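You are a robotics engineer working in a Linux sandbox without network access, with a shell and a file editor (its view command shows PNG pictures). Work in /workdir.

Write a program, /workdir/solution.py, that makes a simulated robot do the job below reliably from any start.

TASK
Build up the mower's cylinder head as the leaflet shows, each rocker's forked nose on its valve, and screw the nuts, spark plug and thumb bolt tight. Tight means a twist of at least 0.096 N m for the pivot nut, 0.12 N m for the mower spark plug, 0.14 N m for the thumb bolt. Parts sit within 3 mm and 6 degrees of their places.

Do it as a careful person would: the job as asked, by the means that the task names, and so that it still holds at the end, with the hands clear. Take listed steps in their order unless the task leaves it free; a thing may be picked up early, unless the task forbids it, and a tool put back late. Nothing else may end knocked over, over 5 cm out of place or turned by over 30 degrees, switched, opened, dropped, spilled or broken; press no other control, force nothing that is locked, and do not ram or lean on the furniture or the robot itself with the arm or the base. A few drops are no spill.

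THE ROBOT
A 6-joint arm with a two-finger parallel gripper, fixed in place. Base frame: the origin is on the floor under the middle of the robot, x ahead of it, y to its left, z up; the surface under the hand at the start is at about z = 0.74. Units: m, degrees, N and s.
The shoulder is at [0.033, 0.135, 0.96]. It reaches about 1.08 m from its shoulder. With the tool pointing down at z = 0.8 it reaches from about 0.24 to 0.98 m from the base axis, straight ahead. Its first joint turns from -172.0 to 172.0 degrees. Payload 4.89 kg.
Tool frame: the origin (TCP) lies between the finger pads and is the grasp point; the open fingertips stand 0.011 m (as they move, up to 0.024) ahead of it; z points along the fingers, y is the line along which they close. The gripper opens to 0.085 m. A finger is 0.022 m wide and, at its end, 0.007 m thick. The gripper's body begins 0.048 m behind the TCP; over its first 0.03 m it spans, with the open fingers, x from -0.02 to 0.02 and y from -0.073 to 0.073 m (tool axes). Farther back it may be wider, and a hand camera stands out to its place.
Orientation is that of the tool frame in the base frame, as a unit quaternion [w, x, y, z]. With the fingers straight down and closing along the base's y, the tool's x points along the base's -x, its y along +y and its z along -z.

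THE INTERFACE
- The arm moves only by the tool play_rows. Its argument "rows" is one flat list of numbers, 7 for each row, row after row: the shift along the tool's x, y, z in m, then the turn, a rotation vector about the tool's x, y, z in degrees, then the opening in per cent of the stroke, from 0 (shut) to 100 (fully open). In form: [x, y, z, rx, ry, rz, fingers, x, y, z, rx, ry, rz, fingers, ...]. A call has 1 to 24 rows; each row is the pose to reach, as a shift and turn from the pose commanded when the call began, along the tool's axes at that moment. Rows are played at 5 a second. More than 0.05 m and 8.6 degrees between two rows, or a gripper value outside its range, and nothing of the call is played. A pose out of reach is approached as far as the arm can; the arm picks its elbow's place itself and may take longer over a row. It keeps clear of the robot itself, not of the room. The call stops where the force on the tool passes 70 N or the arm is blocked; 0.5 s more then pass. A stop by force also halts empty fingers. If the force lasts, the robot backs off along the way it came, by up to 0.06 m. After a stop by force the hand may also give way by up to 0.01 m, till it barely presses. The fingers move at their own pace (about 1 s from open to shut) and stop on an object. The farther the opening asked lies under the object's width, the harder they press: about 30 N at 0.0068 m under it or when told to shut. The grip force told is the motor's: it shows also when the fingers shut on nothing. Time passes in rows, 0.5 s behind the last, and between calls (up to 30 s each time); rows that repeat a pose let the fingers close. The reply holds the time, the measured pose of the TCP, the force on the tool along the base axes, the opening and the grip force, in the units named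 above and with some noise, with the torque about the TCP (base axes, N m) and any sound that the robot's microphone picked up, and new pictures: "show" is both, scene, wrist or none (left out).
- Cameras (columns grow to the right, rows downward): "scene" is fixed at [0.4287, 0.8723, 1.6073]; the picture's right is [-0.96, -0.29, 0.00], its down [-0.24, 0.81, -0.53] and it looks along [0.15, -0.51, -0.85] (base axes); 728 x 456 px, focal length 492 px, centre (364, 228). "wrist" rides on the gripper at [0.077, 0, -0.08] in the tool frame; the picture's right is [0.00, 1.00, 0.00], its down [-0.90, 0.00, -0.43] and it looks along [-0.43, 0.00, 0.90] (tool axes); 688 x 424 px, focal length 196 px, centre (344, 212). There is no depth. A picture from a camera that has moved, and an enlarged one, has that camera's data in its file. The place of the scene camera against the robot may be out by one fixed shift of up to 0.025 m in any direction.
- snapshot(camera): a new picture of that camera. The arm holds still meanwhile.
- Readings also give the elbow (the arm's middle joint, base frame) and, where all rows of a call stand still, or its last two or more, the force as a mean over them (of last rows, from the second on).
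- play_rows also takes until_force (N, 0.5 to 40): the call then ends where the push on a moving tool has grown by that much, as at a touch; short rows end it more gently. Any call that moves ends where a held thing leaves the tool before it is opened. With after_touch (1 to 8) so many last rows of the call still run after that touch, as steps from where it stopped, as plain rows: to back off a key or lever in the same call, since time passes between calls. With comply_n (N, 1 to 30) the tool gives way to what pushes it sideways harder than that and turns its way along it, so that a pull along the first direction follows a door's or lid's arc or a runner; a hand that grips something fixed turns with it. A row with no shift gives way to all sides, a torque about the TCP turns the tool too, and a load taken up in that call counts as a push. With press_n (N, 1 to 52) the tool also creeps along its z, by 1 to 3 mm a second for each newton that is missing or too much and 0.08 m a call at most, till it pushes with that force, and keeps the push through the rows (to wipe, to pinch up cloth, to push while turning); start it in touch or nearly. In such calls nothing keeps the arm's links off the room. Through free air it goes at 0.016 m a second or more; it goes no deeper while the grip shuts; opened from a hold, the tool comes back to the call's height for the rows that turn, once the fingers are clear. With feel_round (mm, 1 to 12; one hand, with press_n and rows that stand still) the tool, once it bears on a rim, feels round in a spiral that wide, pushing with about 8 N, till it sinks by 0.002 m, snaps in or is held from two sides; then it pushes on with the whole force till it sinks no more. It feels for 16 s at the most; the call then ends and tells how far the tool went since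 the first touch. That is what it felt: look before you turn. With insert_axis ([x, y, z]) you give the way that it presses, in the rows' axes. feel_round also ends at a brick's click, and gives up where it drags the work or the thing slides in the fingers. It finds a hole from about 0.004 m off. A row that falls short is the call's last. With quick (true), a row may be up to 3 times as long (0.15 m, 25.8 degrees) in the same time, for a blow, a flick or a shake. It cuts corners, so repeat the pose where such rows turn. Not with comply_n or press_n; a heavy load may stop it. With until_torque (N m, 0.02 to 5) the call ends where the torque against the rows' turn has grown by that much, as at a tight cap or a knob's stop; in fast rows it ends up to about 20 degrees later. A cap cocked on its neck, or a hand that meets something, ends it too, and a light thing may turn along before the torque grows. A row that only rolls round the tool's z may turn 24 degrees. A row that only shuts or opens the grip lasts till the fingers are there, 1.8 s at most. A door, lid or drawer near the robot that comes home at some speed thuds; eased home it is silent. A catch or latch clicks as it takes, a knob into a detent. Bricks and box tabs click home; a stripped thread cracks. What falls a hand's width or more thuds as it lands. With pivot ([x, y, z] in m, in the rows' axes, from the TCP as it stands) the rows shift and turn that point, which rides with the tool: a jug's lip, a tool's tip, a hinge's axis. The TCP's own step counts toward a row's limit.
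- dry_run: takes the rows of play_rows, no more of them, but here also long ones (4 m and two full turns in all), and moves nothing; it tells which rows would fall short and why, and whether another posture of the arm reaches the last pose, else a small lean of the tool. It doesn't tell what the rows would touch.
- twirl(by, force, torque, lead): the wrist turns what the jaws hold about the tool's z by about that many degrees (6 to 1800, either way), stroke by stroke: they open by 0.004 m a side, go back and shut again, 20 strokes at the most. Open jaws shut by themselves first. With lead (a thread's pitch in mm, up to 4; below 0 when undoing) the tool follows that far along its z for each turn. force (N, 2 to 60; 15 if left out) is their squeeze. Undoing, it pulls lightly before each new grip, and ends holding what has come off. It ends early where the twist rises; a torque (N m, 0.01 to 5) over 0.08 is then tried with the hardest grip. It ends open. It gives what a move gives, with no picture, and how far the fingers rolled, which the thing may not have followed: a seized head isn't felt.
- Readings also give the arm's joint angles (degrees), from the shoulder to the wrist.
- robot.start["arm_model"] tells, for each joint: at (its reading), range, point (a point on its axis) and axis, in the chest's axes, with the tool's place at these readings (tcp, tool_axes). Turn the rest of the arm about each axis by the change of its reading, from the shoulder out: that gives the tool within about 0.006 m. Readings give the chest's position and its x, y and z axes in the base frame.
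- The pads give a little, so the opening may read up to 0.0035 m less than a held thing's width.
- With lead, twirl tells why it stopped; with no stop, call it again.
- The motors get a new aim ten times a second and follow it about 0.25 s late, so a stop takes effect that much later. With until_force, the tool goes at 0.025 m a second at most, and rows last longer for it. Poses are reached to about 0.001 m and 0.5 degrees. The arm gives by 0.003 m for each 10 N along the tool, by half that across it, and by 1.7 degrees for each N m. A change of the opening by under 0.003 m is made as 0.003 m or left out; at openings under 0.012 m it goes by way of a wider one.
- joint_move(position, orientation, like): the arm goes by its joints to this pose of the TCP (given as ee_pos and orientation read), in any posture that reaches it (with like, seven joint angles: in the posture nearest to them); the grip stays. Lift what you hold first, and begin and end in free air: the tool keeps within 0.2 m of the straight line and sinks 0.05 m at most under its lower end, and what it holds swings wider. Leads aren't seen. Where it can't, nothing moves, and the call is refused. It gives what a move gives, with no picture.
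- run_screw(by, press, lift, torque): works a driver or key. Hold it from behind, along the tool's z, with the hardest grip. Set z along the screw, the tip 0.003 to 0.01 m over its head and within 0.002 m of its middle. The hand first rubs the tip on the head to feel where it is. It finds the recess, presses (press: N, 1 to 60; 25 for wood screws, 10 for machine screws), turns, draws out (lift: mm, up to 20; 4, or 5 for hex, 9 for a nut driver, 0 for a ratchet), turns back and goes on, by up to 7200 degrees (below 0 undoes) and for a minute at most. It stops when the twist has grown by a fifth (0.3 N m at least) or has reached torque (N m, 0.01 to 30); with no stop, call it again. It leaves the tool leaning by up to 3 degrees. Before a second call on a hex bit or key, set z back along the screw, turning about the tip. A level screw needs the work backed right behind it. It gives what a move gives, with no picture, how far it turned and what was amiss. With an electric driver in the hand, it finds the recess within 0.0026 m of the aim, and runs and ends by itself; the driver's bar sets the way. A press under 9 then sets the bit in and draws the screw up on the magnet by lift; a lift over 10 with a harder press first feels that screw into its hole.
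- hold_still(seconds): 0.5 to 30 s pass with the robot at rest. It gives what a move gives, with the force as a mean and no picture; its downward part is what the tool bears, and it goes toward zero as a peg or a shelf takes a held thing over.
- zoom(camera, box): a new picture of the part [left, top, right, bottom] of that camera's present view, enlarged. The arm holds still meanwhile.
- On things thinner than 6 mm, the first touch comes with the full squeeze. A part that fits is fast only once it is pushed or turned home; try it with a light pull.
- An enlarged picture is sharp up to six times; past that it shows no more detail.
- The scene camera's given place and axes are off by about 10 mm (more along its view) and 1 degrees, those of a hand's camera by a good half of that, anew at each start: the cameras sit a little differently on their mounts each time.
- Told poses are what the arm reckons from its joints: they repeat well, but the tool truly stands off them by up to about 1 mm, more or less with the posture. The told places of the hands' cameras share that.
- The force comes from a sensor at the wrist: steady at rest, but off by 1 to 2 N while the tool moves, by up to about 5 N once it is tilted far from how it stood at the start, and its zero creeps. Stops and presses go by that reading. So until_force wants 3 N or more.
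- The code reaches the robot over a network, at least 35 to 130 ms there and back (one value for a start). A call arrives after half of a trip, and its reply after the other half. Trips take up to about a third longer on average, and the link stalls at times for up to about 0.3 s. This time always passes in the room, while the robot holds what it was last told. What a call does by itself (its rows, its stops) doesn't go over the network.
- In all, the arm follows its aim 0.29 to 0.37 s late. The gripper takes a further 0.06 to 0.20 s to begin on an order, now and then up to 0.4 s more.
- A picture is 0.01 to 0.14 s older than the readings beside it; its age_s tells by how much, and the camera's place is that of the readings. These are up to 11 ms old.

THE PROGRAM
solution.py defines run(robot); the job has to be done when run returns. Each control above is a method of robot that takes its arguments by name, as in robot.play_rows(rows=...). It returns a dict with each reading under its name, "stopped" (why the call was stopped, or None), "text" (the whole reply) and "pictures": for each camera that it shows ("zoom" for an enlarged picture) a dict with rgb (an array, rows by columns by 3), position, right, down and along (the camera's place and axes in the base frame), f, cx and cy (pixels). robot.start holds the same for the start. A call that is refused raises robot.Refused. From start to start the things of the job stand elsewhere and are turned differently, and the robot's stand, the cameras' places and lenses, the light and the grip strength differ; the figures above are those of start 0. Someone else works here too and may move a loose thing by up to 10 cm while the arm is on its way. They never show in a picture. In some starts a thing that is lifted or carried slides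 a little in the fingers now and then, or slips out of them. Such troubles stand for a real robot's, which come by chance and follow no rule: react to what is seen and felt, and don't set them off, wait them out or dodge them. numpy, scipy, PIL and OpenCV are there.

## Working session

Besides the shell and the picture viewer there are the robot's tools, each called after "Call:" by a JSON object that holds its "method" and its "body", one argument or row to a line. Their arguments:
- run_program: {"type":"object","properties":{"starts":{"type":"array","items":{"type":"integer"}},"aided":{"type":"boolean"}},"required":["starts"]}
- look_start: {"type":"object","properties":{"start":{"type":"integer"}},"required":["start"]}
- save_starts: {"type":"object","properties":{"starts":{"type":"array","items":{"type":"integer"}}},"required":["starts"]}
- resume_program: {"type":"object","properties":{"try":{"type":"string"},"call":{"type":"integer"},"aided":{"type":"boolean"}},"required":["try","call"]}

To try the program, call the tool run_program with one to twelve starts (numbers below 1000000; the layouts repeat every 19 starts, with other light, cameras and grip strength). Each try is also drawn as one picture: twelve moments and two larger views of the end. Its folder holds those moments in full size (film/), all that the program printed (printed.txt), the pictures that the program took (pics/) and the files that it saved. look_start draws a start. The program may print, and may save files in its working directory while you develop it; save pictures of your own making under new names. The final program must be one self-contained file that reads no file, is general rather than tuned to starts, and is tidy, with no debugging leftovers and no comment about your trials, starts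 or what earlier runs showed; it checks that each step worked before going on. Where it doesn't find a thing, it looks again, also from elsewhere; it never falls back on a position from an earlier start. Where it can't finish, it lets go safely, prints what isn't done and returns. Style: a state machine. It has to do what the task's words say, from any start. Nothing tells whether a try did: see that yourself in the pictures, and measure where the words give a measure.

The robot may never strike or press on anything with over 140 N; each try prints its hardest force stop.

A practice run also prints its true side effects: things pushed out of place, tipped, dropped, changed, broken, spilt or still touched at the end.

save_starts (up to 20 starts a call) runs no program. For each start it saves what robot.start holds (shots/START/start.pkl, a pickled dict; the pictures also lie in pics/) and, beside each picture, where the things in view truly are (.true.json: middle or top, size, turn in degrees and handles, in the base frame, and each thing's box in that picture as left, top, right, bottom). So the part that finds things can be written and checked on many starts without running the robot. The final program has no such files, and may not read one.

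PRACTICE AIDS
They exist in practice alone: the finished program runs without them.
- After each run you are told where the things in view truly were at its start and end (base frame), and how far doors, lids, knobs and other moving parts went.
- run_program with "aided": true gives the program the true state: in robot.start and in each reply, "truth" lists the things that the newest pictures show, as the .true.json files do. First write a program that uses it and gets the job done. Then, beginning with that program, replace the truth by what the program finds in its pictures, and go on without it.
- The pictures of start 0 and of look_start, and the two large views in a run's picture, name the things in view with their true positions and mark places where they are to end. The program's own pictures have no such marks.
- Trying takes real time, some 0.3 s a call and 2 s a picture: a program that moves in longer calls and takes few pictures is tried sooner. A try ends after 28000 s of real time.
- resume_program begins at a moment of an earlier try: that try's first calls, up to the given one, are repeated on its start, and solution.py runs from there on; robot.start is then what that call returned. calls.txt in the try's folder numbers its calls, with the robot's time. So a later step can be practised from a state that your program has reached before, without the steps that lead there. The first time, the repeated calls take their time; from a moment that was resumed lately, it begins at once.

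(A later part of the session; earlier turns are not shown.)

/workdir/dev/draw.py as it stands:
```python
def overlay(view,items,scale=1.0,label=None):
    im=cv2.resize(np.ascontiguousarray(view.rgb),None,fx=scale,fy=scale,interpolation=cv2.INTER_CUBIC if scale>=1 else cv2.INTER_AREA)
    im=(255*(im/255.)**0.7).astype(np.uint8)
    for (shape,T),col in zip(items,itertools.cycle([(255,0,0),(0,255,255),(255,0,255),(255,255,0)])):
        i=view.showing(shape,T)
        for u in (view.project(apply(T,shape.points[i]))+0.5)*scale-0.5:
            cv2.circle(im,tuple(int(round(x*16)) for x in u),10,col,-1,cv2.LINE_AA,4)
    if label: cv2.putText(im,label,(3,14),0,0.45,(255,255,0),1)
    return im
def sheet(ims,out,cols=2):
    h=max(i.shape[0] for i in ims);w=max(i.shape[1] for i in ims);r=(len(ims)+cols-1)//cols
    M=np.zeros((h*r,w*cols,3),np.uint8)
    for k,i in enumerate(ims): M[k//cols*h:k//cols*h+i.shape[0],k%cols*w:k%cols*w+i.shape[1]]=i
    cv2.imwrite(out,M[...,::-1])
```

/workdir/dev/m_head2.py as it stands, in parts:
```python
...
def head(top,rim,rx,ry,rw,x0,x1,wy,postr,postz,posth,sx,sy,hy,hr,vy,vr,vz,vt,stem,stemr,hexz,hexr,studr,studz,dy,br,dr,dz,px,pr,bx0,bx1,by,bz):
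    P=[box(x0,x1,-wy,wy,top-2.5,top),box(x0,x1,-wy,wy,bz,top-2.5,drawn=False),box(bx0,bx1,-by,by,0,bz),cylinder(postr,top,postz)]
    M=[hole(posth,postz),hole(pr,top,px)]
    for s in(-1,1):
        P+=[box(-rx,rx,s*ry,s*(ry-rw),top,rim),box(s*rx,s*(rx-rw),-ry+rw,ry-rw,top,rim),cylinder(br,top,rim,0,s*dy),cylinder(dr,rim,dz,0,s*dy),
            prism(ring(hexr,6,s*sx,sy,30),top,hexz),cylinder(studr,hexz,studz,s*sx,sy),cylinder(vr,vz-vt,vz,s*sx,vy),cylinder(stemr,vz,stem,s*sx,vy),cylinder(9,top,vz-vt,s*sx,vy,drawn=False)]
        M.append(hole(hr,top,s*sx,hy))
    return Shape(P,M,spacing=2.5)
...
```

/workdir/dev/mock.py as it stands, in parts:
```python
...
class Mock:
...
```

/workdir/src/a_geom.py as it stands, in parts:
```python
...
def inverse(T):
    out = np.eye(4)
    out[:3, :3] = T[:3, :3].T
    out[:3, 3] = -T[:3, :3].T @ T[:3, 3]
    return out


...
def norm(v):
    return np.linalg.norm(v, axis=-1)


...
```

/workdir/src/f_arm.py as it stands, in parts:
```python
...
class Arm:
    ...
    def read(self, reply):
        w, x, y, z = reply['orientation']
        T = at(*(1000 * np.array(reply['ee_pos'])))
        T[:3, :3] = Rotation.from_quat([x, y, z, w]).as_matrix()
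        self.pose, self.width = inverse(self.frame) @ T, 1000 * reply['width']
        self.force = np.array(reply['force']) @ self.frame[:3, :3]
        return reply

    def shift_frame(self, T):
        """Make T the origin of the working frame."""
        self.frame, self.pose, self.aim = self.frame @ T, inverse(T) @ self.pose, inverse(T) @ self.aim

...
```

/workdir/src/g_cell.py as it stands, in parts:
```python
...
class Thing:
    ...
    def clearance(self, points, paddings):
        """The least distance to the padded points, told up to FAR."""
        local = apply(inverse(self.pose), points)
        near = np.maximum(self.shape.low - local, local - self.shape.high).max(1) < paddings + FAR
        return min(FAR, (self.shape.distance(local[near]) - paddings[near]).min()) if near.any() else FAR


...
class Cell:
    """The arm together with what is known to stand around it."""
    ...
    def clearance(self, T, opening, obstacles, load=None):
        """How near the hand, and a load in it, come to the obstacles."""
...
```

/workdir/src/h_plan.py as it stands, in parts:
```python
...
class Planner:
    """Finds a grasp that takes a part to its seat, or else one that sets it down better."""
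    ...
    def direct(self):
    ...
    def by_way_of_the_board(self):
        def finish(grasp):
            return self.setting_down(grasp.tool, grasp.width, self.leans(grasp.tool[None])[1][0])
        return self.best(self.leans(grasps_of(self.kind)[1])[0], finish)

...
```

```bash
cd /workdir && cat src/i_job.py; cat dev/debug.py dev/t_mock.py dev/show.py dev/lib.py mk.sh
```

```text
# ---------------------------------------------------------------- the job, as a state machine

SURE, LIKELY = 0.46, 0.36
TOUCH = 6.0
SETBACKS = 10


def levelled(kind, score, T, views):
    """A fitted pose, made level where it nearly is; a round part also gets its x axis level."""
    if kind.is_round:
        T = T @ turn('z', heading(T[2, :2]) + 90 if angle(T[:3, 2], UP) % 180 > 10 else -heading(T[:3, 0]))
    axis = T[:3, 2] * np.sign(T[2, 2])
    if not kind.is_round and angle(axis, UP) < 7:
        middle = at(*apply(T, kind.shape.middle))
        flat = middle @ tipping(axis, UP) @ inverse(middle) @ T
        flat_score, flat = fit(kind.shape, flat, views, (2, 2, 2, 0.002, 0.002, 3), 1.0)
        if flat_score > score - 0.04:
            return flat
    return T


class Job:
    """Each state is a method that returns the next one."""

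    def __init__(self, robot):
        self.robot, self.cell = robot, Cell(robot)
        self.arm = self.cell.arm
        self.steps = list(STEPS)
        self.setbacks, self.surveys, self.false_leads = 0, 0, []
        self.bench_found = self.tight = False
        self.part = self.plan = None

    @property
    def kind(self):
        return self.steps[0][0]

    @property
    def seat(self):
        return self.cell.head.pose @ self.steps[0][1]

    def run(self):
        state = self.find_bench
        while state is not None:
            try:
                state = state()
            except (Trouble, self.robot.Refused) as trouble:
                print(f'{state.__name__}: {trouble}')
                self.setbacks += 1
                state = None if state == self.finish else self.recover if self.setbacks < SETBACKS else self.finish
        for kind, _ in self.steps:
            print(f'not done: {kind.name}')

    # ---- the bench

    def board_guesses(self):
        """Rough poses of the board in the base frame: from the fixed camera, then from the hand's."""
        arm, picture = self.arm, self.robot.snapshot(camera='scene')['pictures']['scene']
        yield guess_board(View(picture, camera_pose(picture)))[1]
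        start = arm.frame @ arm.aim
        for swing in (0, 40, -40, 80, -80):
            spot = apply(turn('z', swing), (*(480 * unit(start[:2, 3])), BOARD_HEIGHT + 440))
            self.cell.travel(inverse(arm.frame) @ placed(pointing(heading(spot), 10), spot))
            picture, pose = arm.picture()
            hand = (hand_shape(round(arm.width))[0], arm.frame @ arm.pose, 3)
            score, T = guess_board(View(picture, arm.frame @ pose, [hand]))
            if score > 1.4:
                yield T

    def seek_head(self, view, span):
        head = self.cell.head
        guesses = [head.pose @ turn('z', yaw) for yaw in np.linspace(-1, 1, 2 * int(span / 20) + 3) * span / 9]
        return search(HEAD, guesses, [view], span, (10, 10, 10, 1.5, 1.5, 3), 2)

    def find_bench(self):
        """Find the head, and learn from it how the hand's camera truly sits."""
        cell, arm = self.cell, self.arm
        for guess in self.board_guesses():
            arm.shift_frame(inverse(arm.frame) @ guess)
            cell.board.pose, cell.head.pose = np.eye(4), HEAD_ON_BOARD
            score, T = self.seek_head(cell.look(apply(HEAD_ON_BOARD, (20, 0, 85)), 170, 400, without=cell.head), 70)
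            if score > SURE:
                break
        else:
            raise Trouble('the cylinder head is not to be seen')
        cell.head.pose = placed(turn('z', heading(T[:3, 0])), (*T[:2, 3], 0))
        cell.board.pose = cell.head.pose @ inverse(HEAD_ON_BOARD)
        views, heads = [], []
        for liked in ((90, -10), (0, -20), (90, 40), (180, -20), (-90, 5)):
            view = cell.look(apply(cell.head.pose, (20, 0, 85)), 105, 225, without=cell.head, liked=pointing(*liked))
            score, T = self.seek_head(view, 28)
            if score > SURE:
                views.append(view)
                heads.append(T)
        miss, error, T = calibrate(views, heads, cell.head.pose) if len(views) > 3 else (np.inf, None, None)
        note('calibration', miss, len(views), error is not None and to_vector(error), view=views[-1], items=[(HEAD, heads[-1])])
        if miss > 0.6:
            raise Trouble('the views of the head disagree')
        arm.camera_error, cell.head.pose = arm.camera_error @ error, T
        cell.board.pose = placed(turn('z', heading(T[:3, 0])), (*T[:2, 3], 0)) @ inverse(HEAD_ON_BOARD)
        cell.loose = [Thing(kind.shape, cell.board.pose @ T, kind, is_stored=True) for kind, T in STORED]
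        self.bench_found = True
        return self.survey

    def survey(self):
        """Look the whole bench over for the parts that are still wanted."""
        cell = self.cell
        self.arm.grip(FULL_OPENING)
        cell.loose = [t for t in cell.loose if t.is_stored or t.kind is COVER]
        stagger = (0, 35, -35)[self.surveys % 3]
        self.surveys += 1
        views = []
        for k, x in enumerate((-330, -110, 110, 330)[::1 if self.arm.aim[0, 3] < 0 else -1]):
            for y in (-90, 100)[::1 if k % 2 else -1]:
                point = apply(cell.board.pose, (x + stagger, y, 0))
                targets = point + np.array([(dx, dy, 8) for dx in (-90, -45, 0, 45, 90) for dy in (-45, 0, 45)])
                targets = targets[cell.head.shape.distance(apply(inverse(cell.head.pose), targets)) > 0]
                views.append(cell.look(point, 170, 310, targets=targets, liked=pointing(90 + 2 * stagger, 15)))
        cell.board.pose = fit(BOARD, cell.board.pose, views, (3, 3, 0.02, 0.002, 0.002, 1), 4)[1]
        cell.loose = [t for t in cell.loose if t.is_stored]
        survey = Survey([v.without(COVER.shape) for v in views], cell.board, cell.head)
        for kind in (COVER, GASKET, BOLT, ROCKER, PLUG, NUT, ROD):
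            self.pick_out(kind, survey)
        return self.choose

    def pick_out(self, kind, survey):
        """Add the likeliest parts of a kind to the loose things."""
        cell = self.cell
        wanted = sum(k is kind for k, _ in self.steps) - sum(t.kind is kind for t in cell.loose)
        found = []
        for _, point in survey.leads(kind)[:24 if wanted > 0 else 0]:
            views = survey.showing(point)
            is_taken = any(t.shape.distance(apply(inverse(t.pose), point[None]))[0] < 4 for t in cell.loose)
            if views and not is_taken:
                score, T = recognise(kind, point, views, kind.spot + 4 if kind is not ROD else 40)
                thing = Thing(kind.shape, T, kind)
                is_new = all(norm(thing.middle - p) > 12 for p in [t.middle for _, t, _ in found]
                             + [p for k, p in self.false_leads if k is kind])
                if score > LIKELY and is_new and cell.has_room(thing):
                    found.append((score - 0.1 * (len(views) == 1), thing, views))
            if sum(entry[0] > 0.66 for entry in found) >= wanted:
                break
        for score, thing, views in sorted(found, key=lambda entry: -entry[0])[:max(wanted, 0)]:
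            if len(views) == 1 or angle(*[v.eye - thing.middle for v in views]) < 15:
                views = views + [cell.look(thing.middle, kind.shape.radius + 35, 260, views)]
                score, thing.pose = recognise(kind, apply(thing.pose, kind.anchor), views, 16)
            note('surveyed', kind.name, score, thing.middle, angle(thing.pose[:3, 2], UP))
            cell.loose.append(thing)

    # ---- taking a part

    def choose(self):
        """Take the next step's part: the one of its kind that stands nearest to the head."""
        if not self.steps:
            return self.finish
        parts = [t for t in self.cell.loose if t.kind is self.kind]
        if not parts:
            raise Trouble(f'no {self.kind.name} to be seen')
        self.part = min(parts, key=lambda t: norm(t.middle - self.seat[:3, 3]))
        return self.locate

    def close_views(self, thing, margin):
        """Two views of a thing from different sides."""
        cell, shape, views = self.cell, thing.shape, []
        targets = apply(thing.pose, shape.points[::1 + len(shape.points) // 40])
        if self.arm.opening < 60:
            self.arm.grip(FULL_OPENING)
        for _ in range(2):
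            views.append(cell.look(thing.middle, shape.radius + margin, 150 + 1.2 * shape.radius, views, thing, targets))
        return views

    def locate(self):
        """Find the part's pose from near by."""
        part, kind = self.part, self.kind
        views = self.close_views(part, 16)
        score, T = search(kind.shape, [part.pose], views, 6, (2, 2, 2, 4, 4, 4))
        for thorough in (False, True):
            if score < (0.5 if thorough else 0.45 if part.is_stored else 1):
                other = recognise(kind, apply(part.pose, kind.anchor), views, 14, thorough)
                score, T = other if other[0] > score + 0.01 else (score, T)
        note('located', kind.name, score, apply(T, kind.shape.middle), angle(T[:3, 2], UP), view=views, items=[(kind.shape, T)])
        if score < (LIKELY if kind is ROD else SURE):
            self.cell.loose.remove(part)
            self.false_leads.append((kind, part.middle))
            raise Trouble(f'the {kind.name} is not where it was')
        part.pose = levelled(kind, score, T, views)
        if self.height_over_seat(part.pose) is not None:
            self.cell.loose.remove(part)
            return self.check
        self.plan = Planner(self.cell, part, self.seat).plan()
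        return self.pick

    def pick(self):
        """Come down over the part, close on it and lift it."""
        cell, arm, part, kind, grasp = self.cell, self.arm, self.part, self.kind, self.plan.grasp
        note('plan', self.plan.is_direct, 'opening', self.plan.opening, 'up in tool', (part.pose @ grasp.tool)[2, :3], 'penalty', grasp.penalty)
        arm.grip(self.plan.opening)
        cell.travel(at(z=45) @ part.pose @ grasp.tool)
        view = cell.view(part.middle, kind.shape.radius + 6, part)
        score, T = fit(kind.shape, part.pose, [view], (0.7, 0.7, 0.1, 0.02, 0.02, 0.3), 1.5)
        note('last look', score, to_vector(inverse(part.pose) @ T), view=view, items=[(kind.shape, T)])
        if score < LIKELY - 0.1 * (kind is ROD):
            self.setbacks += 1
            return self.locate
        part.pose, goal = T, T @ grasp.tool
        arm.line(at(z=min(30, kind.shape.high[2] / 4 + 14)) @ goal, until_force=TOUCH + 4)
        arm.settle(at(z=arm.aim[2, 3] - goal[2, 3]) @ goal)
        arm.line(at(z=goal[2, 3] - arm.aim[2, 3]) @ arm.aim, 4, until_force=TOUCH)
        short = arm.pose[2, 3] - goal[2, 3]
        if short > 2.5:
            raise Trouble(f'the fingers met something {short:.0f} mm too early')
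        arm.grip(grasp.width - 6)
        note('gripped', arm.width, grasp.width, 'short', short)
        if abs(arm.width - grasp.width) > 3:
            raise Trouble(f'the fingers did not close on the {kind.name}')
        cell.loose.remove(part)
        held = inverse(arm.pose) @ part.pose
        cell.held = Thing(kind.shape, at(y=-(held @ grasp.tool)[1, 3]) @ held, kind)
        if not arm.line(at(z=12) @ arm.aim, 4, until_force=25) or not arm.line(at(z=33) @ arm.aim):
            raise Trouble(f'the {kind.name} did not come up freely')
        self.measure_hold()
        return self.insert if self.plan.is_direct else self.set_down

    def is_holding(self):
        self.arm.grip(self.arm.opening)
        return self.arm.width > self.arm.opening + 1.5 and self.arm.width > 2

    def measure_hold(self):
        """See how the part sits in the fingers."""
        arm, held = self.arm, self.cell.held
        if not self.is_holding():
            raise Trouble(f'the {held.kind.name} slipped out')
        guess = arm.pose @ held.pose
        view = self.cell.view(apply(guess, held.shape.middle), 1.1 * held.shape.radius + 6)
        guess = arm.pose @ held.pose
        score, T = fit(held.shape, guess, [view], (0.3, 0.3, 0.3, 0.7, 0.7, 0.7), 1.0)
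        pinch = arm.pose @ at(z=fingertip(arm.width) - 4)
        slides = [pinch @ turn('y', pitch) @ inverse(pinch) @ guess for pitch in range(-40, 41, 4)]
        slid_score, slid = search(held.shape, slides, [view], 9, (2, 2, 2, 4, 4, 4), 4)
        note('hold', score, to_vector(inverse(guess) @ T), slid_score, to_vector(inverse(guess) @ slid), view=view, items=[(held.shape, T)])
        if slid_score > score + 0.06:
            score, T = slid_score, slid
        if score < LIKELY:
            raise Trouble(f'the {held.kind.name} is not to be made out in the fingers')
        held.pose = inverse(arm.pose) @ T

    def set_down(self):
        """Put the part on a free spot of the board, as near to upright as the hand can turn it."""
        cell, arm, held = self.cell, self.arm, self.cell.held
        part = Thing(held.shape, arm.pose @ held.pose, held.kind)
        planner, tool = Planner(cell, part, self.seat), inverse(held.pose)
        cost, lean = planner.leans(tool[None])
        goals = (planner.setting_down(tool, arm.width, lean)[1] for lean in [*lean[cost < np.inf], 0, 30, 60, -25])
        goal = next((goal for goal in goals if goal is not None), None)
        if goal is None:
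            raise Trouble('no free spot on the board')
        cell.travel(at(z=40) @ goal)
        if not arm.line(at(z=10) @ goal, until_force=TOUCH + 4) and not self.is_holding():
            raise Trouble(f'the {held.kind.name} slipped out')
        arm.line(at(z=-2) @ goal, 3, until_force=TOUCH - 2)
        part.pose = arm.pose @ held.pose
        note('set down', arm.pose[2, 3] - goal[2, 3], 'up in tool', goal[2, :3], 'up in part', part.pose[2, :3])
        self.let_go()
        cell.loose.append(part)
        self.part = part
        self.setbacks += 0.5
        return self.locate

    def let_go(self):
        arm = self.arm
        arm.grip(max(14.0, arm.width + RELEASE_GAP))
        self.cell.held = None
        arm.line(at(z=12) @ arm.aim, 6)
        self.rise(45)

    def rise(self, way):
        """Go up, as far as the arm reaches."""
        self.arm.line(self.cell.raised(self.arm.aim, self.cell.lowest(self.arm.aim) + way))

    # ---- putting it in

    def measure_head(self):
        cell, held = self.cell, self.cell.held
        view = cell.view(apply(cell.head.pose, (20, 0, 90)), 95, cell.head)
        view.screens.append((held.shape, self.arm.pose @ held.pose, 0.8))
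        score, T = fit(HEAD, cell.head.pose, [view], (1, 1, 0.3, 0.05, 0.05, 0.3), 2.5)
        note('head', score, to_vector(inverse(cell.head.pose) @ T), view=view, items=[(HEAD, T)])
        if score < LIKELY:
            raise Trouble('the head is not where it was')
        return T

    def is_axial(self):
        """Whether the part is held so that the wrist can turn it about its own axis."""
        held = self.cell.held
        off_axis = norm(apply(held.pose, (0, 0, held.kind.thread.grip))[:2])
        return self.plan.grasp.is_axial and abs(held.pose[2, 2]) > np.cos(np.radians(5)) and off_axis < 2

    def seating_pose(self, seat, S):
        """The pose of the tool that puts the held part on a seat."""
        held = self.cell.held
        T = seat @ S @ inverse(held.pose)
        if held.kind.thread and self.is_axial():
            end = apply(held.pose @ inverse(S), (0, 0, held.shape.low[2]))
            R = placed(tipping(T[:3, 2], -UP) @ T, 0)
            return placed(R, apply(T, end) - apply(R, end))
        return T

    def insert(self):
        """Hold the part over its seat, line it up by sight and lower it until it rests."""
        cell, arm, kind = self.cell, self.arm, self.kind
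        ride = kind.thread.ride if kind.thread else 0.0
        part = Thing(kind.shape, arm.pose @ cell.held.pose, kind)
        _, S = Planner(cell, part, self.seat).seating(inverse(cell.held.pose), arm.width)
        if S is None or kind is NUT and not self.is_axial():
            return self.set_down
        hover = kind.entry + 6
        cell.travel(at(z=max(hover, STUD_TOP_Z + 12 - self.steps[0][1][2, 3] - kind.shape.low[2])) @ self.seating_pose(self.seat, S))
        for offset in ((0, 0), (0, 0), (0.9, 0), (-0.9, 0), (0, 0.9), (0, -0.9)):
            self.measure_hold()
            seat = self.measure_head() @ self.steps[0][1]
            if kind is NUT and not self.is_axial():
                return self.set_down
            goal = at(*offset) @ self.seating_pose(seat, S)
            arm.line(at(z=hover) @ goal, until_force=TOUCH + 4)
            arm.settle(at(z=hover) @ goal)
            arm.line(at(z=ride - hover - 3) @ arm.aim, 3, until_force=TOUCH)
            height = arm.pose[2, 3] - goal[2, 3]
            note('lowered', height, 'ride', ride, arm.pose[:2, 3] - goal[:2, 3], arm.force)
            if not self.is_holding():
                raise Trouble(f'the {kind.name} slipped out')
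            if height < ride + 3:
                break
            arm.line(at(z=hover - height) @ arm.aim, 10)
        else:
            raise Trouble(f'the {kind.name} does not go in')
        self.height, self.tight = min(height, ride + 1), False
        if kind.thread and self.is_axial():
            return self.screw
        self.let_go()
        return self.check

    def screw(self):
        """Turn the part down its thread until the twist is reached."""
        cell, arm, kind = self.cell, self.arm, self.kind
        thread, width = kind.thread, kind.pinches[0].width

        def gripping(yaw):
            return placed(pointing(yaw), self.seat[:3, 3] + (self.height + thread.grip + fingertip(width)) * UP)

        if cell.held is None:
            arm.grip(width + 14)
            yaws = [yaw for yaw in range(0, 360, 15) if arm.joints(at(z=45) @ gripping(yaw)) is not None]
            if not yaws:
                raise Trouble(f'the {kind.name} is out of reach')
            goal = gripping(min(yaws, key=lambda yaw: abs(arm.joints(at(z=45) @ gripping(yaw))[5])))
            cell.travel(at(z=45) @ goal)
            arm.settle(at(z=20) @ goal)
            arm.line(at(z=-20) @ arm.aim, 4, until_force=TOUCH)
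            if arm.pose[2, 3] - goal[2, 3] > 2.5:
                raise Trouble(f'the fingers met something over the {kind.name}')
        cell.held = None
        for _ in range(7):
            self.tight = arm.twirl(1800, thread)
            view = cell.view(self.seat[:3, 3] + (self.height + thread.grip) * UP, kind.shape.radius + 8)
            height = arm.pose[2, 3] - self.seat[2, 3] - thread.grip - fingertip(width)
            score, T = search(kind.shape, [at(z=height) @ self.seat @ S for S in spins(7.5, kind.rests[-1][1] if kind is BOLT else 60)],
                              [view], 5, (0.3, 0.3, 3, 0.3, 0.3, 5), 3)
            note('twirled', self.tight, 'hand', height, 'seen', score, (inverse(self.seat) @ T)[:3, 3], view=view, items=[(kind.shape, T)])
            if self.tight or score < LIKELY or height < -4:
                break
            self.height = height
            arm.settle(gripping(heading(-arm.pose[:3, 0])))
        arm.grip(width + 12)
        arm.line(at(z=12) @ arm.aim, 6)
        self.rise(45)
        return self.check

    def height_over_seat(self, T):
        """How high a part stands on the present step's seat; None where it is not on it."""
        kind = self.kind
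        for S in kind.turns:
            e = inverse(self.seat) @ T @ inverse(S)
            is_turned = len(kind.turns) < 10 and abs(heading(e[:3, 0])) > 4
            is_upright = angle(e[:3, 2], UP) < (2 if kind in (GASKET, COVER) else 6)
            highest = kind.thread.ride + 3 if kind.thread else 1.6
            if is_upright and not is_turned and norm(e[:2, 3]) < 2.2 and -2.5 < e[2, 3] < highest:
                return e[2, 3]
        return None

    def check(self):
        """See from two sides that the part sits where it should."""
        cell, kind = self.cell, self.kind
        part = Thing(kind.shape, self.seat, kind)
        views = self.close_views(part, 14)
        head = fit(HEAD, cell.head.pose, [v.without(HEAD) for v in views], (1, 1, 0.5, 0.05, 0.05, 0.3), 2.0)[1]
        guesses = [head @ self.steps[0][1] @ S for S in (spins(7.5, 60) if kind.thread else kind.turns[:1])]
        score, T = search(kind.shape, guesses, views, 11 if kind.thread else 3, (2, 2, 2, 3, 3, 5), 3)
        height = self.height_over_seat(cell.head.pose @ inverse(head) @ T) if score > LIKELY else None
        note('check', kind.name, score, to_vector(inverse(head @ self.steps[0][1]) @ T), height, view=views, items=[(kind.shape, T)])
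        if height is None:
            part.pose = T if score > LIKELY else part.pose
            cell.loose.append(part)
            self.part = part
            self.setbacks += 1
            return self.locate if self.setbacks < SETBACKS else self.finish
        if kind.thread and not (self.tight and height < 1.6):
            self.height = height
            self.setbacks += 0.5
            return self.screw if self.setbacks < SETBACKS else self.finish
        print(f'done: {kind.name}')
        cell.seated.append(self.steps.pop(0))
        self.setbacks, self.tight, self.false_leads = 0, False, []
        return self.choose

    # ---- when something has gone wrong, and at the end

    def recover(self):
        """Get clear, then put down what is held or look the bench over again."""
        cell = self.cell
        if not self.bench_found:
            return self.find_bench
        if cell.held is not None and self.is_holding():
            self.rise(max(10, STUD_TOP_Z + 15 - cell.lowest(self.arm.aim)) if norm(self.arm.aim[:2, 3] - self.seat[:2, 3]) < 90 else 10)
            return self.set_down
        self.let_go()
        return self.survey

    def finish(self):
        """Leave the hand empty and clear of the work."""
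        cell, arm = self.cell, self.arm
        if cell.held is not None and self.is_holding():
            try:
                self.recover()()
            except Trouble:
                arm.line(at(z=-cell.lowest(arm.aim) + TABLE_Z) @ arm.aim, 4, until_force=TOUCH)
        if arm.opening < 60:
            self.let_go()
        arm.line(cell.raised(arm.aim, 260))
        return None


def run(robot):
    Job(robot).run()


# ---- development only
import pickle, time
np.set_printoptions(precision=2,suppress=True,linewidth=200)
LOG=[]
def note(*a,view=None,items=()):
    print('  .',*[round(float(x),2) if isinstance(x,(float,np.floating)) else x for x in a],*([f'#{len(LOG)}'] if view is not None else []),flush=True)
    if view is not None:
        for v in view if isinstance(view,list) else [view]:
            LOG.append(dict(tag=' '.join(str(x) for x in a[:2])[:22],jpg=cv2.imencode('.png',v.rgb)[1],f=v.f,centre=v.centre,C=v.pose,
                screens=[(shape_name(s),T,m) for s,T,m in v.screens],items=[(shape_name(s),T) for s,T in items]))
def shape_name(s):
    for k in('GASKET','ROD','ROCKER','NUT','PLUG','COVER','BOLT'):
        if globals()[k].shape is s: return k+'.shape'
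    if s is HEAD: return 'HEAD'
    if s is BOARD: return 'BOARD'
    return f'hand_shape({round(2*np.abs(s.pieces[0].corners[:,1]).min())})[0]'
USUAL={'stopped','text','time','ee_pos','orientation','force','mean force','wrist_torque','width','grip_force','joint angles','elbow','chest position','chest axes','pictures','truth'}
def note_reply(r):
    odd={k:v for k,v in r.items() if k not in USUAL}
    if odd or r['stopped'] and 'touch' not in r['stopped'] and 'grown' not in r['stopped']: print('  ! t',r['time'],r['stopped'],odd)
def run(robot):
    job=Job(robot)
    for name in('find_bench','survey','choose','locate','pick','set_down','insert','screw','check','recover','finish'):
        def wrap_state(f,name=name):
            def g():
                if name in('choose','recover','finish','survey'): print(f'[{name}]',job.steps[0][0].name if job.steps else '',flush=True)
                return f()
            g.__name__=name; return g
        setattr(job,name,wrap_state(getattr(job,name)))
    try: job.run()
    finally:
        if not hasattr(robot,'verdict'): pickle.dump(LOG,open('log.pkl','wb'))
    return job
"""t_mock.py layout[:seed[:scatter[:drop]]] ...   (-q: quiet)"""
exec(open('/workdir/dev/lib.py').read()); exec(open('/workdir/dev/debug.py').read()); exec(open('/workdir/dev/mock.py').read())
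import io,contextlib,traceback
quiet='-q' in sys.argv
for a in [x for x in sys.argv[1:] if x[0]!='-']:
    p=[float(x) for x in a.split(':')]+[0,0,0]; t=time.time(); LOG.clear()
    m=Mock(int(p[0]),int(p[1]),bool(p[2]),drop=p[3]); buf=io.StringIO()
    try:
        with contextlib.redirect_stdout(buf if quiet else sys.stdout): run(m)
    except Exception: traceback.print_exc()
    open(f'/workdir/v/mock_{a}.txt','w').write(buf.getvalue())
    print(a,'LEFT' if m.verdict() else 'ok',m.verdict(),f'{time.time()-t:.0f}s calls {m.calls} pics {m.pics}',[l for l in buf.getvalue().split('\n') if l and l[0] not in ' [' and not l.startswith('done')][:8],sorted(set(n for n in m.notes if 'set down' not in n))[:6],flush=True)
pickle.dump(LOG,open('/workdir/v/log.pkl','wb'))
"""show.py folder i,j,k cols scale"""
exec(open('/workdir/dev/lib.py').read())
def logview(l): return View(dict(rgb=cv2.imdecode(l['jpg'],1),f=l['f'],cx=l['centre'][0]+.5,cy=l['centre'][1]+.5),l['C'],[(eval(s),T,m) for s,T,m in l['screens']])
if len(sys.argv)>4:
    L=pickle.load(open(sys.argv[1]+'/log.pkl','rb')); idx=[int(i) for i in sys.argv[2].split(',')]
    sheet([overlay(logview(L[i]),[(eval(s),T) for s,T in L[i]['items']] if len(sys.argv)<6 else [],float(sys.argv[4]),f"{i} {L[i]['tag']}") for i in idx],'/workdir/v/a.png',int(sys.argv[3]))
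import glob,pickle,sys,time,json
for _f in sorted(glob.glob('/workdir/src/[a-z]_*.py')): exec(compile(open(_f).read(),_f,'exec'))
np.set_printoptions(precision=2,suppress=True,linewidth=200)
exec(open('/workdir/dev/draw.py').read())
#!/bin/sh
# development build
cd /workdir; cat src/[a-z]_*.py dev/debug.py $1 > solution.py; python3 -c "exec(open('solution.py').read())"
```

```bash
cd /workdir && cat dev/mock.py; ls runs
```

```text
"""Offline stand-in for the robot: kinematic moves, flat-shaded pictures, crude grasping. Use after dev/lib.py."""
from scipy.spatial.transform import Rotation as Rot
COL=dict(board=(105,118,124),table=(100,138,118),rack=(225,175,115),head=(165,165,170),base=(55,70,100),gasket=(72,165,99),rod=(150,152,160),rocker=(185,155,66),
         nut=(52,53,57),plug=(215,220,218),cover=(50,51,54),bolt=(225,95,40),hand=(28,28,27),steel=(140,140,138),dark=(50,50,55))
GASKET_ON_RAILS=at(-250,35,9)
def faces_of(piece):
    if not hasattr(piece,'_f'):
        F=[]
        for pl in piece.planes:
            on=piece.corners[np.abs(piece.corners@pl[:3]+pl[3])<2e-2]
            if len(on)<3: continue
            c=on.mean(0); a=unit(on[0]-c); b=np.cross(pl[:3],a); F.append((pl[:3],on[np.argsort(np.arctan2((on-c)@b,(on-c)@a))]))
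        piece._f=F
    return piece._f
def render(items,C,f,cx,cy,W,H,rng):
    ss=2; f*=ss; cx=cx*ss-.5; cy=cy*ss-.5; W*=ss; H*=ss
    inv=np.zeros((H,W),np.float32); im=np.full((H,W,3),150,np.float32)
    for polys,T in items:
        M=inverse(C)@T
        for n,P,col in polys:
            p=apply(M,P); nc=M[:3,:3]@n; d=nc@p[0]
            if d>=-1e-6: continue
            if p[:,2].min()<8:
                q=[]
                for a,b in zip(p,np.roll(p,-1,0)):
                    if a[2]>=8: q.append(a)
                    if (a[2]>=8)!=(b[2]>=8): q.append(a+(b-a)*(8-a[2])/(b[2]-a[2]))
                if len(q)<3: continue
                p=np.array(q)
            u=f*p[:,:2]/p[:,2:]+(cx,cy); lo=np.clip(np.floor(u.min(0)),0,(W,H)).astype(int); hi=np.clip(np.ceil(u.max(0))+1,0,(W,H)).astype(int)
            if (hi<=lo).any(): continue
            X=np.arange(lo[0],hi[0],dtype=np.float32)[None]; Y=np.arange(lo[1],hi[1],dtype=np.float32)[:,None]
            if len(u)>8 or np.abs(u).max()<6000:
                m=np.zeros((hi[1]-lo[1],hi[0]-lo[0]),np.uint8); cv2.fillConvexPoly(m,np.round((u-lo)*16).astype(np.int32),1,8,4); m=m>0
            else:
                m=np.ones((hi[1]-lo[1],hi[0]-lo[0]),bool); s=np.sign(np.sum(u[:,0]*np.roll(u[:,1],-1)-u[:,1]*np.roll(u[:,0],-1)))
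                for a,b in zip(u,np.roll(u,-1,0)): m&=s*((b[0]-a[0])*(Y-a[1])-(b[1]-a[1])*(X-a[0]))>=0
            iz=(nc[0]*(X-cx)/f+nc[1]*(Y-cy)/f+nc[2])/d
            sl=np.s_[lo[1]:hi[1],lo[0]:hi[0]]; m&=iz>inv[sl]; inv[sl][m]=iz[m]
            nw=T[:3,:3]@n; im[sl][m]=np.array(col)*(0.62+0.33*nw[2]+0.13*nw[0]+0.08*nw[1])
    im=cv2.resize(im,None,fx=1/ss,fy=1/ss,interpolation=cv2.INTER_AREA)
    return np.clip(cv2.GaussianBlur(im,(0,0),.6)+rng.normal(0,1.2,im.shape),0,255).astype(np.uint8)
def polys(shape,col,special={},holes=()):
    out=[(n,P,COL[special.get(i,col)]) for i,p in enumerate(shape.pieces) for n,P in faces_of(p)]
    for r,z,x,y,s in holes: out.append((np.array([0,0,s*1.]),np.c_[ring(r,20,x,y),np.full(20,z+s*.03)],(18,18,18) if col in('nut','cover') else (60,60,60)))
    return out
LOOKS=dict(gasket=(gasket_shape(),{},[(2.9,z,0,y,s) for y in(-53,53) for z,s in((2,1),(0,-1))]),rod=(rod_shape(),{},[]),rocker=(rocker_shape(),{3:'dark'},[(5.45,10.15,0,0,1),(5.45,0,0,0,-1)]),
  nut=(nut_shape(),{},[(4.6,6.33,0,0,1),(4.6,-6.33,0,0,-1)]),plug=(plug_shape(),{0:'steel',1:'steel',2:'steel',5:'steel'},[]),cover=(cover_shape(),{},[(3.6,63.5,0,0,1)]),bolt=(bolt_shape(),{0:'steel',1:'steel'},[]))
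POLYS={k:polys(S,k,sp,h) for k,(S,sp,h) in LOOKS.items()}
POLYS['board']=polys(BOARD,'board',{1:'rack',2:'rack',3:'rack'},[(4,30,x,-90,1) for x in(165,210,325)])
POLYS['table']=polys(Shape([box(-700,700,-200,500,-50,-12)],spacing=0),'table')
POLYS['head']=polys(HEAD,'head',{2:'base',8:'dark',10:'dark',11:'dark',17:'dark',19:'dark',20:'dark'},[(5.3,100,0,0,1),(8.45,78,88,0,1),(5,78,-26,-24,1),(5,78,26,-24,1)])
SEATS=dict(gasket=[at(z=84)],rod=[at(x,-24,21.7) for x in(-26,26)],rocker=[at(x,-3,106) for x in(-26,26)],nut=[at(x,-3,122.5) for x in(-26,26)],plug=[at(88,0,78)],cover=[at(z=86)],bolt=[at(z=91.4)])
RIDE=dict(nut=8.5,plug=10.5,bolt=7.)
def settle_dir(S,u):
    com=S.middle; P=S.corners[ConvexHull(S.corners).vertices]-com; rng=np.random.default_rng(0); h=lambda u:(-P@u.T).max(0)
    for step in (.05,)*60+(.01,)*25+(.002,)*25:
        c=unit(u+step*unit(rng.normal(size=(60,3)))); k=h(c).argmin()
        if h(c)[k]<h(u[None])[0]: u=c[k]
    return u
def align(u,v): return np.block([[Rot.align_vectors([v],[u])[0].as_matrix(),np.zeros((3,1))],[np.zeros((1,3)),1]])
class Body:
    def __init__(s,name,T): s.name,s.T,s.S,s.seat,s.tight=name,T,LOOKS[name][0],None,False
class Mock:
    class Refused(Exception): pass
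    def __init__(s,layout,seed=0,scatter=False,verbose=True,drop=0.):
        s.rng=np.random.default_rng(seed); st=pickle.load(open(f'/workdir/shots/{layout}/start.pkl','rb')); s.st=st; s.verbose=verbose; s.drop=drop
        tr=list({(t['name'],tuple(t['centre'])):t for c in('scene','wrist') for t in json.load(open(f'/workdir/shots/{layout}/pics/000_{c}.true.json'))['things']}.values())
        g=[t for t in tr if 'gasket' in t['name']][0]; s.B=B=at(*(1000*np.array(g['centre'])))@turn('z',g['yaw'])@at(250,-35,-10); s.H=B@HEAD_ON_BOARD
        s.kin=Kinematics(st); q=st['orientation']; s.T=at(*(1000*np.array(st['ee_pos']))); s.T[:3,:3]=Rot.from_quat(q[1:]+q[:1]).as_matrix()
        s.mount=inverse(s.T)@camera_pose(st['pictures']['wrist']); s.D=from_vector(s.rng.normal(size=6)*(3,4,4,.4,.4,.4))
        s.bodies=[Body('gasket',B@GASKET_ON_RAILS),Body('plug',B@at(265,-90,30))]+[Body('rod',B@at(x,-91,3)@turn('x',-3)) for x in ROD_HOLES]
        for t in tr:
            n=next((k for k in('rocker','nut','bolt') if k in t['name']),'cover' if 'valve' in t['name'] else None)
            if n:
                R=turn('z',t['yaw'])@turn('y',t['tilt']) if n!='nut' or not t['tilt'] else turn('z',t['yaw'])@turn('y',90)
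                b=Body(n,placed(R,1000*np.array(t['centre']))@at(*-LOOKS[n][0].middle)); s.bodies.append(b)
                if n=='bolt' or t['tilt']: s.land(b,keep=True)
        if scatter:
            s.bodies=s.bodies[:4]
            for n in('cover','bolt','rocker','rocker','nut','nut'): s.bodies.append(Body(n,np.eye(4))); s.scatter(s.bodies[-1])
        s.width=85.3; s.held=None; s.t=0; s.calls=0; s.pics=0; s.notes=[]
        s.start=dict(st); s.start['pictures']=dict(scene=st['pictures']['scene'],wrist=s.shot(None)); s.start['truth']=tr
    def scatter(s,b,near=None):
        while True:
            p=np.r_[s.rng.uniform(-390,390),s.rng.uniform(-165,140),20] if near is None else np.r_[apply(inverse(s.B),near)[:2]+s.rng.uniform(-70,70,2),20]
            if b.name=='cover' and near is None: p=np.r_[s.rng.uniform(195,335),s.rng.uniform(0,105),20]
            if p[1]<-165 or p[1]>150 or abs(p[0])>400: continue
            R=turn('z',s.rng.uniform(0,360))
            if b.name in('bolt','rod','plug') or b.name in('nut','rocker') and s.rng.random()<.4: R=R@from_vector(np.r_[0,0,0,s.rng.normal(size=3)*90])
            b.T=s.B@placed(R,p)@at(*-b.S.middle); s.land(b); P=apply(b.T,b.S.points[::2]); L=apply(inverse(s.B),P)
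            on=(np.abs(L[:,:2])<(369,134.5)).all(1)
            others=[(HEAD,s.H),(Shape(BOARD.pieces[1:],spacing=0),s.B)]+[(o.S,o.T) for o in s.bodies if o is not b]
            if (on.all() or not on.any() or b.name=='cover') and norm(apply(b.T,b.S.middle)[:2])<(985 if b.name=='cover' else 1000) and min(S.distance(apply(inverse(T),P)).min() for S,T in others)>12 and norm(apply(inverse(s.B@GASKET_ON_RAILS),apply(b.T,b.S.middle))[:2])>60: return
    def land(s,b,keep=False):
        if not keep:
            u=b.T[2,:3]; b.T=placed(b.T@align(settle_dir(b.S,u),u),[0,0,0])@at(*-b.S.middle)+np.c_[np.zeros((4,3)),np.r_[apply(b.T,b.S.middle),0]]
        L=apply(inverse(s.B)@b.T,np.vstack([b.S.corners,b.S.points])); floor=np.where((np.abs(L[:,:2])<(369,134.5)).all(1),0,-12); b.T=at(z=(floor-L[:,2]).max())@b.T
    def note(s,*a):
        s.notes.append(' '.join(map(str,a)))
        if s.verbose: print('   [mock]',*a)
    def shot(s,box_):
        p=s.st['pictures']['wrist']; H,W=p['rgb'].shape[:2]; f,cx,cy=p['f'],p['cx'],p['cy']; s.pics+=1
        if box_ is not None: k=W/(box_[2]-box_[0]); f,cx,cy=f*k,(cx-box_[0])*k,(cy-box_[1])*k
        hs=hand_shape(round(s.width))[0]; C=s.T@s.mount
        items=[(POLYS['table'],s.B),(POLYS['board'],s.B),(POLYS['head'],s.H),(polys(Shape(hs.pieces[:4],spacing=0),'hand'),s.T)]+[(POLYS[b.name],b.T) for b in s.bodies]
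        return dict(rgb=render(items,C@s.D,f,cx,cy,W,H,s.rng),position=C[:3,3]/1000,right=C[:3,0],down=C[:3,1],along=C[:3,2],f=f,cx=cx,cy=cy)
    def snapshot(s,camera): return dict(pictures={camera:s.shot(None) if camera=='wrist' else s.st['pictures']['scene']})
    def zoom(s,camera,box): return dict(pictures=dict(zoom=s.shot(box)))
    def reply(s,stopped=None,text='',**k):
        s.calls+=1; q=Rot.from_matrix(s.T[:3,:3]).as_quat()
        return {'stopped':stopped,'text':text,'time':s.t,'ee_pos':(s.T[:3,3]/1000).round(4).tolist(),'orientation':np.roll(q,1).round(3).tolist(),'force':[0,0,0.],'mean force':[0,0,0.],'wrist_torque':[0,0,0.],'width':s.width/1000,'grip_force':0,**k}
    def hold_still(s,seconds): s.t+=seconds; return s.reply()
    def seat_of(s,b):
        for Z in SEATS[b.name]:
            Z=s.H@Z; P=b.T@(at(z=88)@turn('x',180) if b.name=='rod' and b.T[2,2]<0 else at(z=2)@turn('x',180) if b.name=='gasket' and b.T[2,2]<0 else turn('x',180) if b.name=='nut' and b.T[2,2]<0 else np.eye(4))
            e=inverse(Z)@P; yaw=wrap(heading(e[:,0]),dict(gasket=180,cover=180,rocker=360).get(b.name,1e-6))
            if norm(e[:2,3])<1.5 and angle(e[:3,2],UP)<6 and abs(yaw)<5 and e[2,3]<70: return Z,e[2,3]
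        return None,0
    def set_opening(s,w):
        if s.held is not None:
            if w>s.width+1: b=s.held[0]; s.held=None; s.width=w; s.let_go(b)
            return
        if w<s.width:
            for b in s.bodies:
                P=apply(inverse(s.T)@b.T,np.vstack([surface_points(p,1.5) for p in b.S.pieces])) if norm(b.T[:3,3]-s.T[:3,3])<130 else np.zeros((0,3))
                P=P[(np.abs(P[:,1])<s.width/2+.5)&(np.abs(P[:,0])<11)&(P[:,2]>-14)]
                if len(P): P=P[P[:,2]<fingertip(np.ptp(P[:,1]))]
                if len(P)>3 and np.ptp(P[:,1])>w:
                    s.width=np.ptp(P[:,1]); mid=(P[:,1].max()+P[:,1].min())/2
                    if abs(mid)>1.5: s.note('off-centre grasp',b.name,round(mid,1))
                    if b.seat is None: b.T=s.T@at(y=-mid)@inverse(s.T)@b.T
                    s.held=(b,inverse(s.T)@b.T); return
        s.width=w
    def let_go(s,b):
        Z,h=s.seat_of(b)
        if Z is not None:
            b.seat=Z; rest=min(h,RIDE.get(b.name,0)) if b.name in RIDE else 0
            if h-rest>3: s.note(b.name,'let go',round(h-rest,1),'above its rest')
            b.T=at(z=rest-h)@b.T
        else:
            z=apply(b.T,b.S.middle)[2]; b.seat=None; s.land(b); s.note(b.name,'set down, fell',round(z-apply(b.T,b.S.middle)[2],1),'up',b.T[2,:3].round(2))
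    def depth(s):
        _,P,pad=hand_shape(round(s.width)); P=apply(s.T,P); out=[]
        solids=[('board',BOARD,s.B),('table',TABLE,s.B),('head',HEAD,s.H)]+[(b.name,b.S,b.T) for b in s.bodies if s.held is None or b is not s.held[0]]
        for n,S,T in solids: out.append((Thing(S,T).clearance(P,0*pad),'hand-'+n))
        if s.held:
            b=s.held[0]; Z,h=s.seat_of(b)
            if Z is not None: out.append((h-(RIDE.get(b.name,0) if not hasattr(b,'run') else h),b.name+'-seat'))
            elif not(b.name in('rod','plug') and abs(apply(inverse(s.B),b.T[:3,3])[1]+90)<6):
                P=apply(b.T,np.vstack([b.S.corners,b.S.points]))
                for n,S,T in solids: out.append((Thing(S,T).clearance(P,np.zeros(len(P)))+.5,b.name+'-'+n))
        return min(out)
    def move(s,T):
        s.T=T
        if s.held: s.held[0].T=T@s.held[1]
    def play_rows(s,rows,until_force=None,press_n=None,insert_axis=None,**k):
        rows=np.array(rows).reshape(-1,7); assert 1<=len(rows)<=24 and np.isfinite(rows).all(); T0=s.T; prev=np.eye(4)
        for r in rows:
            M=from_vector(np.r_[1000*r[:3],r[3:6]]); v=to_vector(inverse(prev)@M); prev=M
            if norm(v[:3])>50 or norm(v[3:])>8.6 or not 0<=r[6]<=100: raise s.Refused(f'row too long {v}')
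        for r in rows:
            T=T0@from_vector(np.r_[1000*r[:3],r[3:6]]); s.t+=.2
            if s.kin.joints(T,0) is None: s.note('out of reach'); return s.reply(text='out of reach')
            if not np.allclose(T,s.T,atol=1e-6):
                for U in between(s.T,T,.4 if until_force else 25):
                    back=s.T; s.move(U); d,what=s.depth()
                    if until_force and d<-.05 and U[2,3]<back[2,3]: s.move(back); return s.reply('touch')
                    if d<-1: s.note('COLLISION',what,round(d,1))
                if s.held and s.held[0].seat is not None and s.seat_of(s.held[0])[0] is None: s.held[0].seat=None
                if s.held and s.rng.random()<s.drop and s.held[0].seat is None:
                    b=s.held[0]; s.held=None; s.scatter(b,b.T[:3,3]); s.width=r[6]*.853; s.note(b.name,'SLIPPED OUT'); return s.reply('the held thing left the tool')
            s.set_opening(r[6]*.853)
        if press_n:
            way=s.T[:3,:3]@unit(np.array(insert_axis or (0,0,1.)))
            for _ in range(30):
                back=s.T; s.move(at(*(.2*way))@s.T)
                if s.depth()[0]<-.05: s.move(back); break
        s.t+=.5; return s.reply()
    def twirl(s,by,force=15,torque=None,lead=0):
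        s.set_opening(0); s.t+=60
        if s.held is None: s.note('twirl on nothing'); return s.reply(**{'fingers rolled':min(by,1000)})
        b=s.held[0]; Z,h=s.seat_of(b); b.run=1
        if Z is None or angle(-s.T[:3,2],UP)>4: s.note('BAD twirl'); way=0
        else: way=min(h,min(by,1000)/360*1.25)
        s.move(at(z=-way)@s.T); s.set_opening(s.width+9); b.tight=Z is not None and h-way<1e-3
        return s.reply('the twist at the wrist rose to the torque asked for' if b.tight else None,**{'fingers rolled':way/1.25*360})
    def verdict(s): return [b.name for b in s.bodies if b.seat is None or b.name in RIDE and not b.tight]
002_start0
003_start2
004_start1
005_start1
006_start0
006_start1
008_start2
009_start1
009_start3
009_start7
009_start8
010_start19
010_start20
010_start22
010_start24
010_start26
010_start27
010_start30
010_start31
010_start32
010_start34
```

View /workdir/start0/pics/000_scene.png

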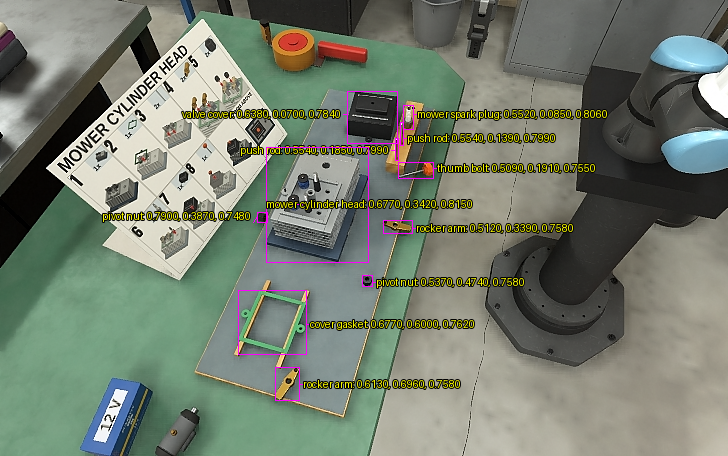

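```bash
cd /workdir && cat > dev/t_plan.py <<'E'
"""plans for all parts of a layout, from the truth"""
exec(open('/workdir/dev/lib.py').read()); exec(open('/workdir/dev/debug.py').read()); exec(open('/workdir/dev/mock.py').read())
KIND=dict(gasket=GASKET,rod=ROD,rocker=ROCKER,nut=NUT,plug=PLUG,cover=COVER,bolt=BOLT)
for a in sys.argv[1:]:
    m=Mock(int(a)); cell=Cell(m); cell.arm.shift_frame(m.B)
    cell.loose=[Thing(KIND[b.name].shape,inverse(m.B)@b.T,KIND[b.name]) for b in m.bodies]
    print('layout',a)
    for kind,seat in STEPS:
        part=min([t for t in cell.loose if t.kind is kind],key=lambda t:norm(t.middle-(cell.head.pose@seat)[:3,3])); t=time.time()
        P=Planner(cell,part,cell.head.pose@seat); c,d=P.direct(); way='direct'
        if not d: c,d=P.by_way_of_the_board(); way='board'
        if d:
            g,o,goal=d; T=part.pose@g.tool; U=cell.head.pose@seat@goal@g.tool if way=='direct' else goal
            ln=lambda T:np.round([np.degrees(np.arctan2(T[2,0],-T[2,2])),np.degrees(np.arcsin(T[2,1]))]).astype(int)
            print(f'  {kind.name:10s} {way} cost {c:.2f} pen {g.penalty:.1f} w {g.width} open {o:.0f} tcp {g.tool[:3,3].round(1)} pick {ln(T)} put {ln(U)} room {cell.clearance(T,o,P.others):.1f} {cell.clearance(U,g.width+8,P.others):.1f} {time.time()-t:.1f}s')
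        else: print('  ',kind.name,'NO PLAN')
        cell.loose.remove(part); cell.seated.append((kind,seat))
E
python3 dev/t_plan.py 2 0 1
```

```text
layout 2
  gasket     direct cost 2.00 pen 0.7 w 7 open 21 tcp [-46.5  27.   23.5] pick [-15   0] put [-15   0] room 2.7 2.6 2.5s
  push rod   direct cost 0.01 pen 0.0 w 6 open 20 tcp [ 0.  -0.  93.9] pick [3 0] put [0 0] room 11.4 5.2 0.2s
  push rod   direct cost 0.01 pen 0.0 w 6 open 20 tcp [ 0.  -0.  93.9] pick [3 0] put [0 0] room 12.0 5.2 0.0s
  rocker     direct cost 0.24 pen 0.0 w 17.9 open 32 tcp [ 0.  -0.  25.4] pick [0 0] put [0 0] room 2.0 7.2 0.2s
  rocker     direct cost 0.24 pen 0.0 w 17.9 open 32 tcp [ 0.  -0.  25.4] pick [0 0] put [0 0] room 2.0 7.2 0.0s
  nut        direct cost 0.04 pen 0.0 w 16.8 open 31 tcp [ 0.   0.  22.3] pick [0 0] put [0 0] room 3.2 5.9 0.1s
  nut        direct cost 0.00 pen 0.0 w 16.8 open 31 tcp [-0.  -0.  22.3] pick [0 0] put [0 0] room 5.2 5.9 0.0s
  spark plug direct cost 0.00 pen 0.0 w 21 open 35 tcp [ 0. -0. 33.] pick [0 0] put [0 0] room 10.2 5.7 0.2s
  cover      direct cost 0.12 pen 0.0 w 42.2 open 56 tcp [-0.   0.  75.9] pick [0 0] put [0 0] room 12.0 12.0 0.2s
  thumb bolt direct cost 3.49 pen 0.0 w 27.8 open 42 tcp [-7.   0.  86.7] pick [58  0] put [-22   0] room 12.0 3.5 0.3s
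layout 0
  gasket     direct cost 2.01 pen 0.7 w 7 open 21 tcp [ 46.5 -27.   23.5] pick [-15   0] put [-15   0] room 2.7 2.6 2.3s
  push rod   direct cost 0.01 pen 0.0 w 6 open 20 tcp [ 0.  -0.  93.9] pick [3 0] put [0 0] room 11.4 5.2 0.0s
  push rod   direct cost 0.01 pen 0.0 w 6 open 20 tcp [ 0.  -0.  93.9] pick [3 0] put [0 0] room 12.0 5.2 0.0s
  rocker     direct cost 0.25 pen 0.0 w 17.9 open 32 tcp [ 0.  -0.  25.4] pick [0 0] put [0 0] room 2.0 7.2 0.0s
  rocker     direct cost 0.25 pen 0.0 w 17.9 open 32 tcp [ 0.  -0.  25.4] pick [0 0] put [0 0] room 2.0 7.2 0.0s
   nut NO PLAN
  nut        direct cost 0.00 pen 0.0 w 16.8 open 31 tcp [-0.  -0.  22.3] pick [0 0] put [0 0] room 5.2 5.6 0.0s
  spark plug direct cost 0.00 pen 0.0 w 21 open 35 tcp [ 0. -0. 33.] pick [0 0] put [0 0] room 10.2 5.7 0.0s
  cover      direct cost 0.08 pen 0.0 w 42.2 open 56 tcp [-0.   0.  75.9] pick [0 0] put [0 0] room 12.0 12.0 0.0s
  thumb bolt direct cost 6.87 pen 1.4 w 27.8 open 35 tcp [-12.7   0.   86.3] pick [54  0] put [-38   0] room 1.0 3.5 0.8s
layout 1
  gasket     direct cost 2.00 pen 0.7 w 7 open 21 tcp [-46.5  27.   23.5] pick [-15   0] put [-15   0] room 2.7 2.6 2.3s
  push rod   direct cost 0.01 pen 0.0 w 6 open 20 tcp [ 0.  -0.  93.9] pick [3 0] put [0 0] room 11.4 5.2 0.0s
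  push rod   direct cost 0.01 pen 0.0 w 6 open 20 tcp [ 0.  -0.  93.9] pick [3 0] put [0 0] room 12.0 5.2 0.0s
  rocker     board cost 20.46 pen 5.4 w 58.3 open 72 tcp [-11.3   3.7  -8.1] pick [-35   0] put [50  0] room 2.5 1.8 0.7s
  rocker     direct cost 0.24 pen 0.0 w 17.9 open 32 tcp [ 0.  -0.  25.4] pick [0 0] put [0 0] room 2.0 7.2 0.0s
   nut NO PLAN
  nut        board cost 4.67 pen 1.5 w 19.2 open 33 tcp [-17.7  -0.  -13.6] pick [37  0] put [-33   0] room 1.1 1.9 0.3s
  spark plug direct cost 0.00 pen 0.0 w 21 open 35 tcp [ 0. -0. 33.] pick [0 0] put [0 0] room 10.2 5.7 0.0s
  cover      direct cost 0.11 pen 0.0 w 42.2 open 56 tcp [-0.   0.  75.9] pick [0 0] put [0 0] room 12.0 12.0 0.0s
  thumb bolt direct cost 9.58 pen 2.5 w 30 open 44 tcp [-15.3  -6.3  78.3] pick [ -4 -22] put [75  0] room -0.1 3.8 1.6s
```

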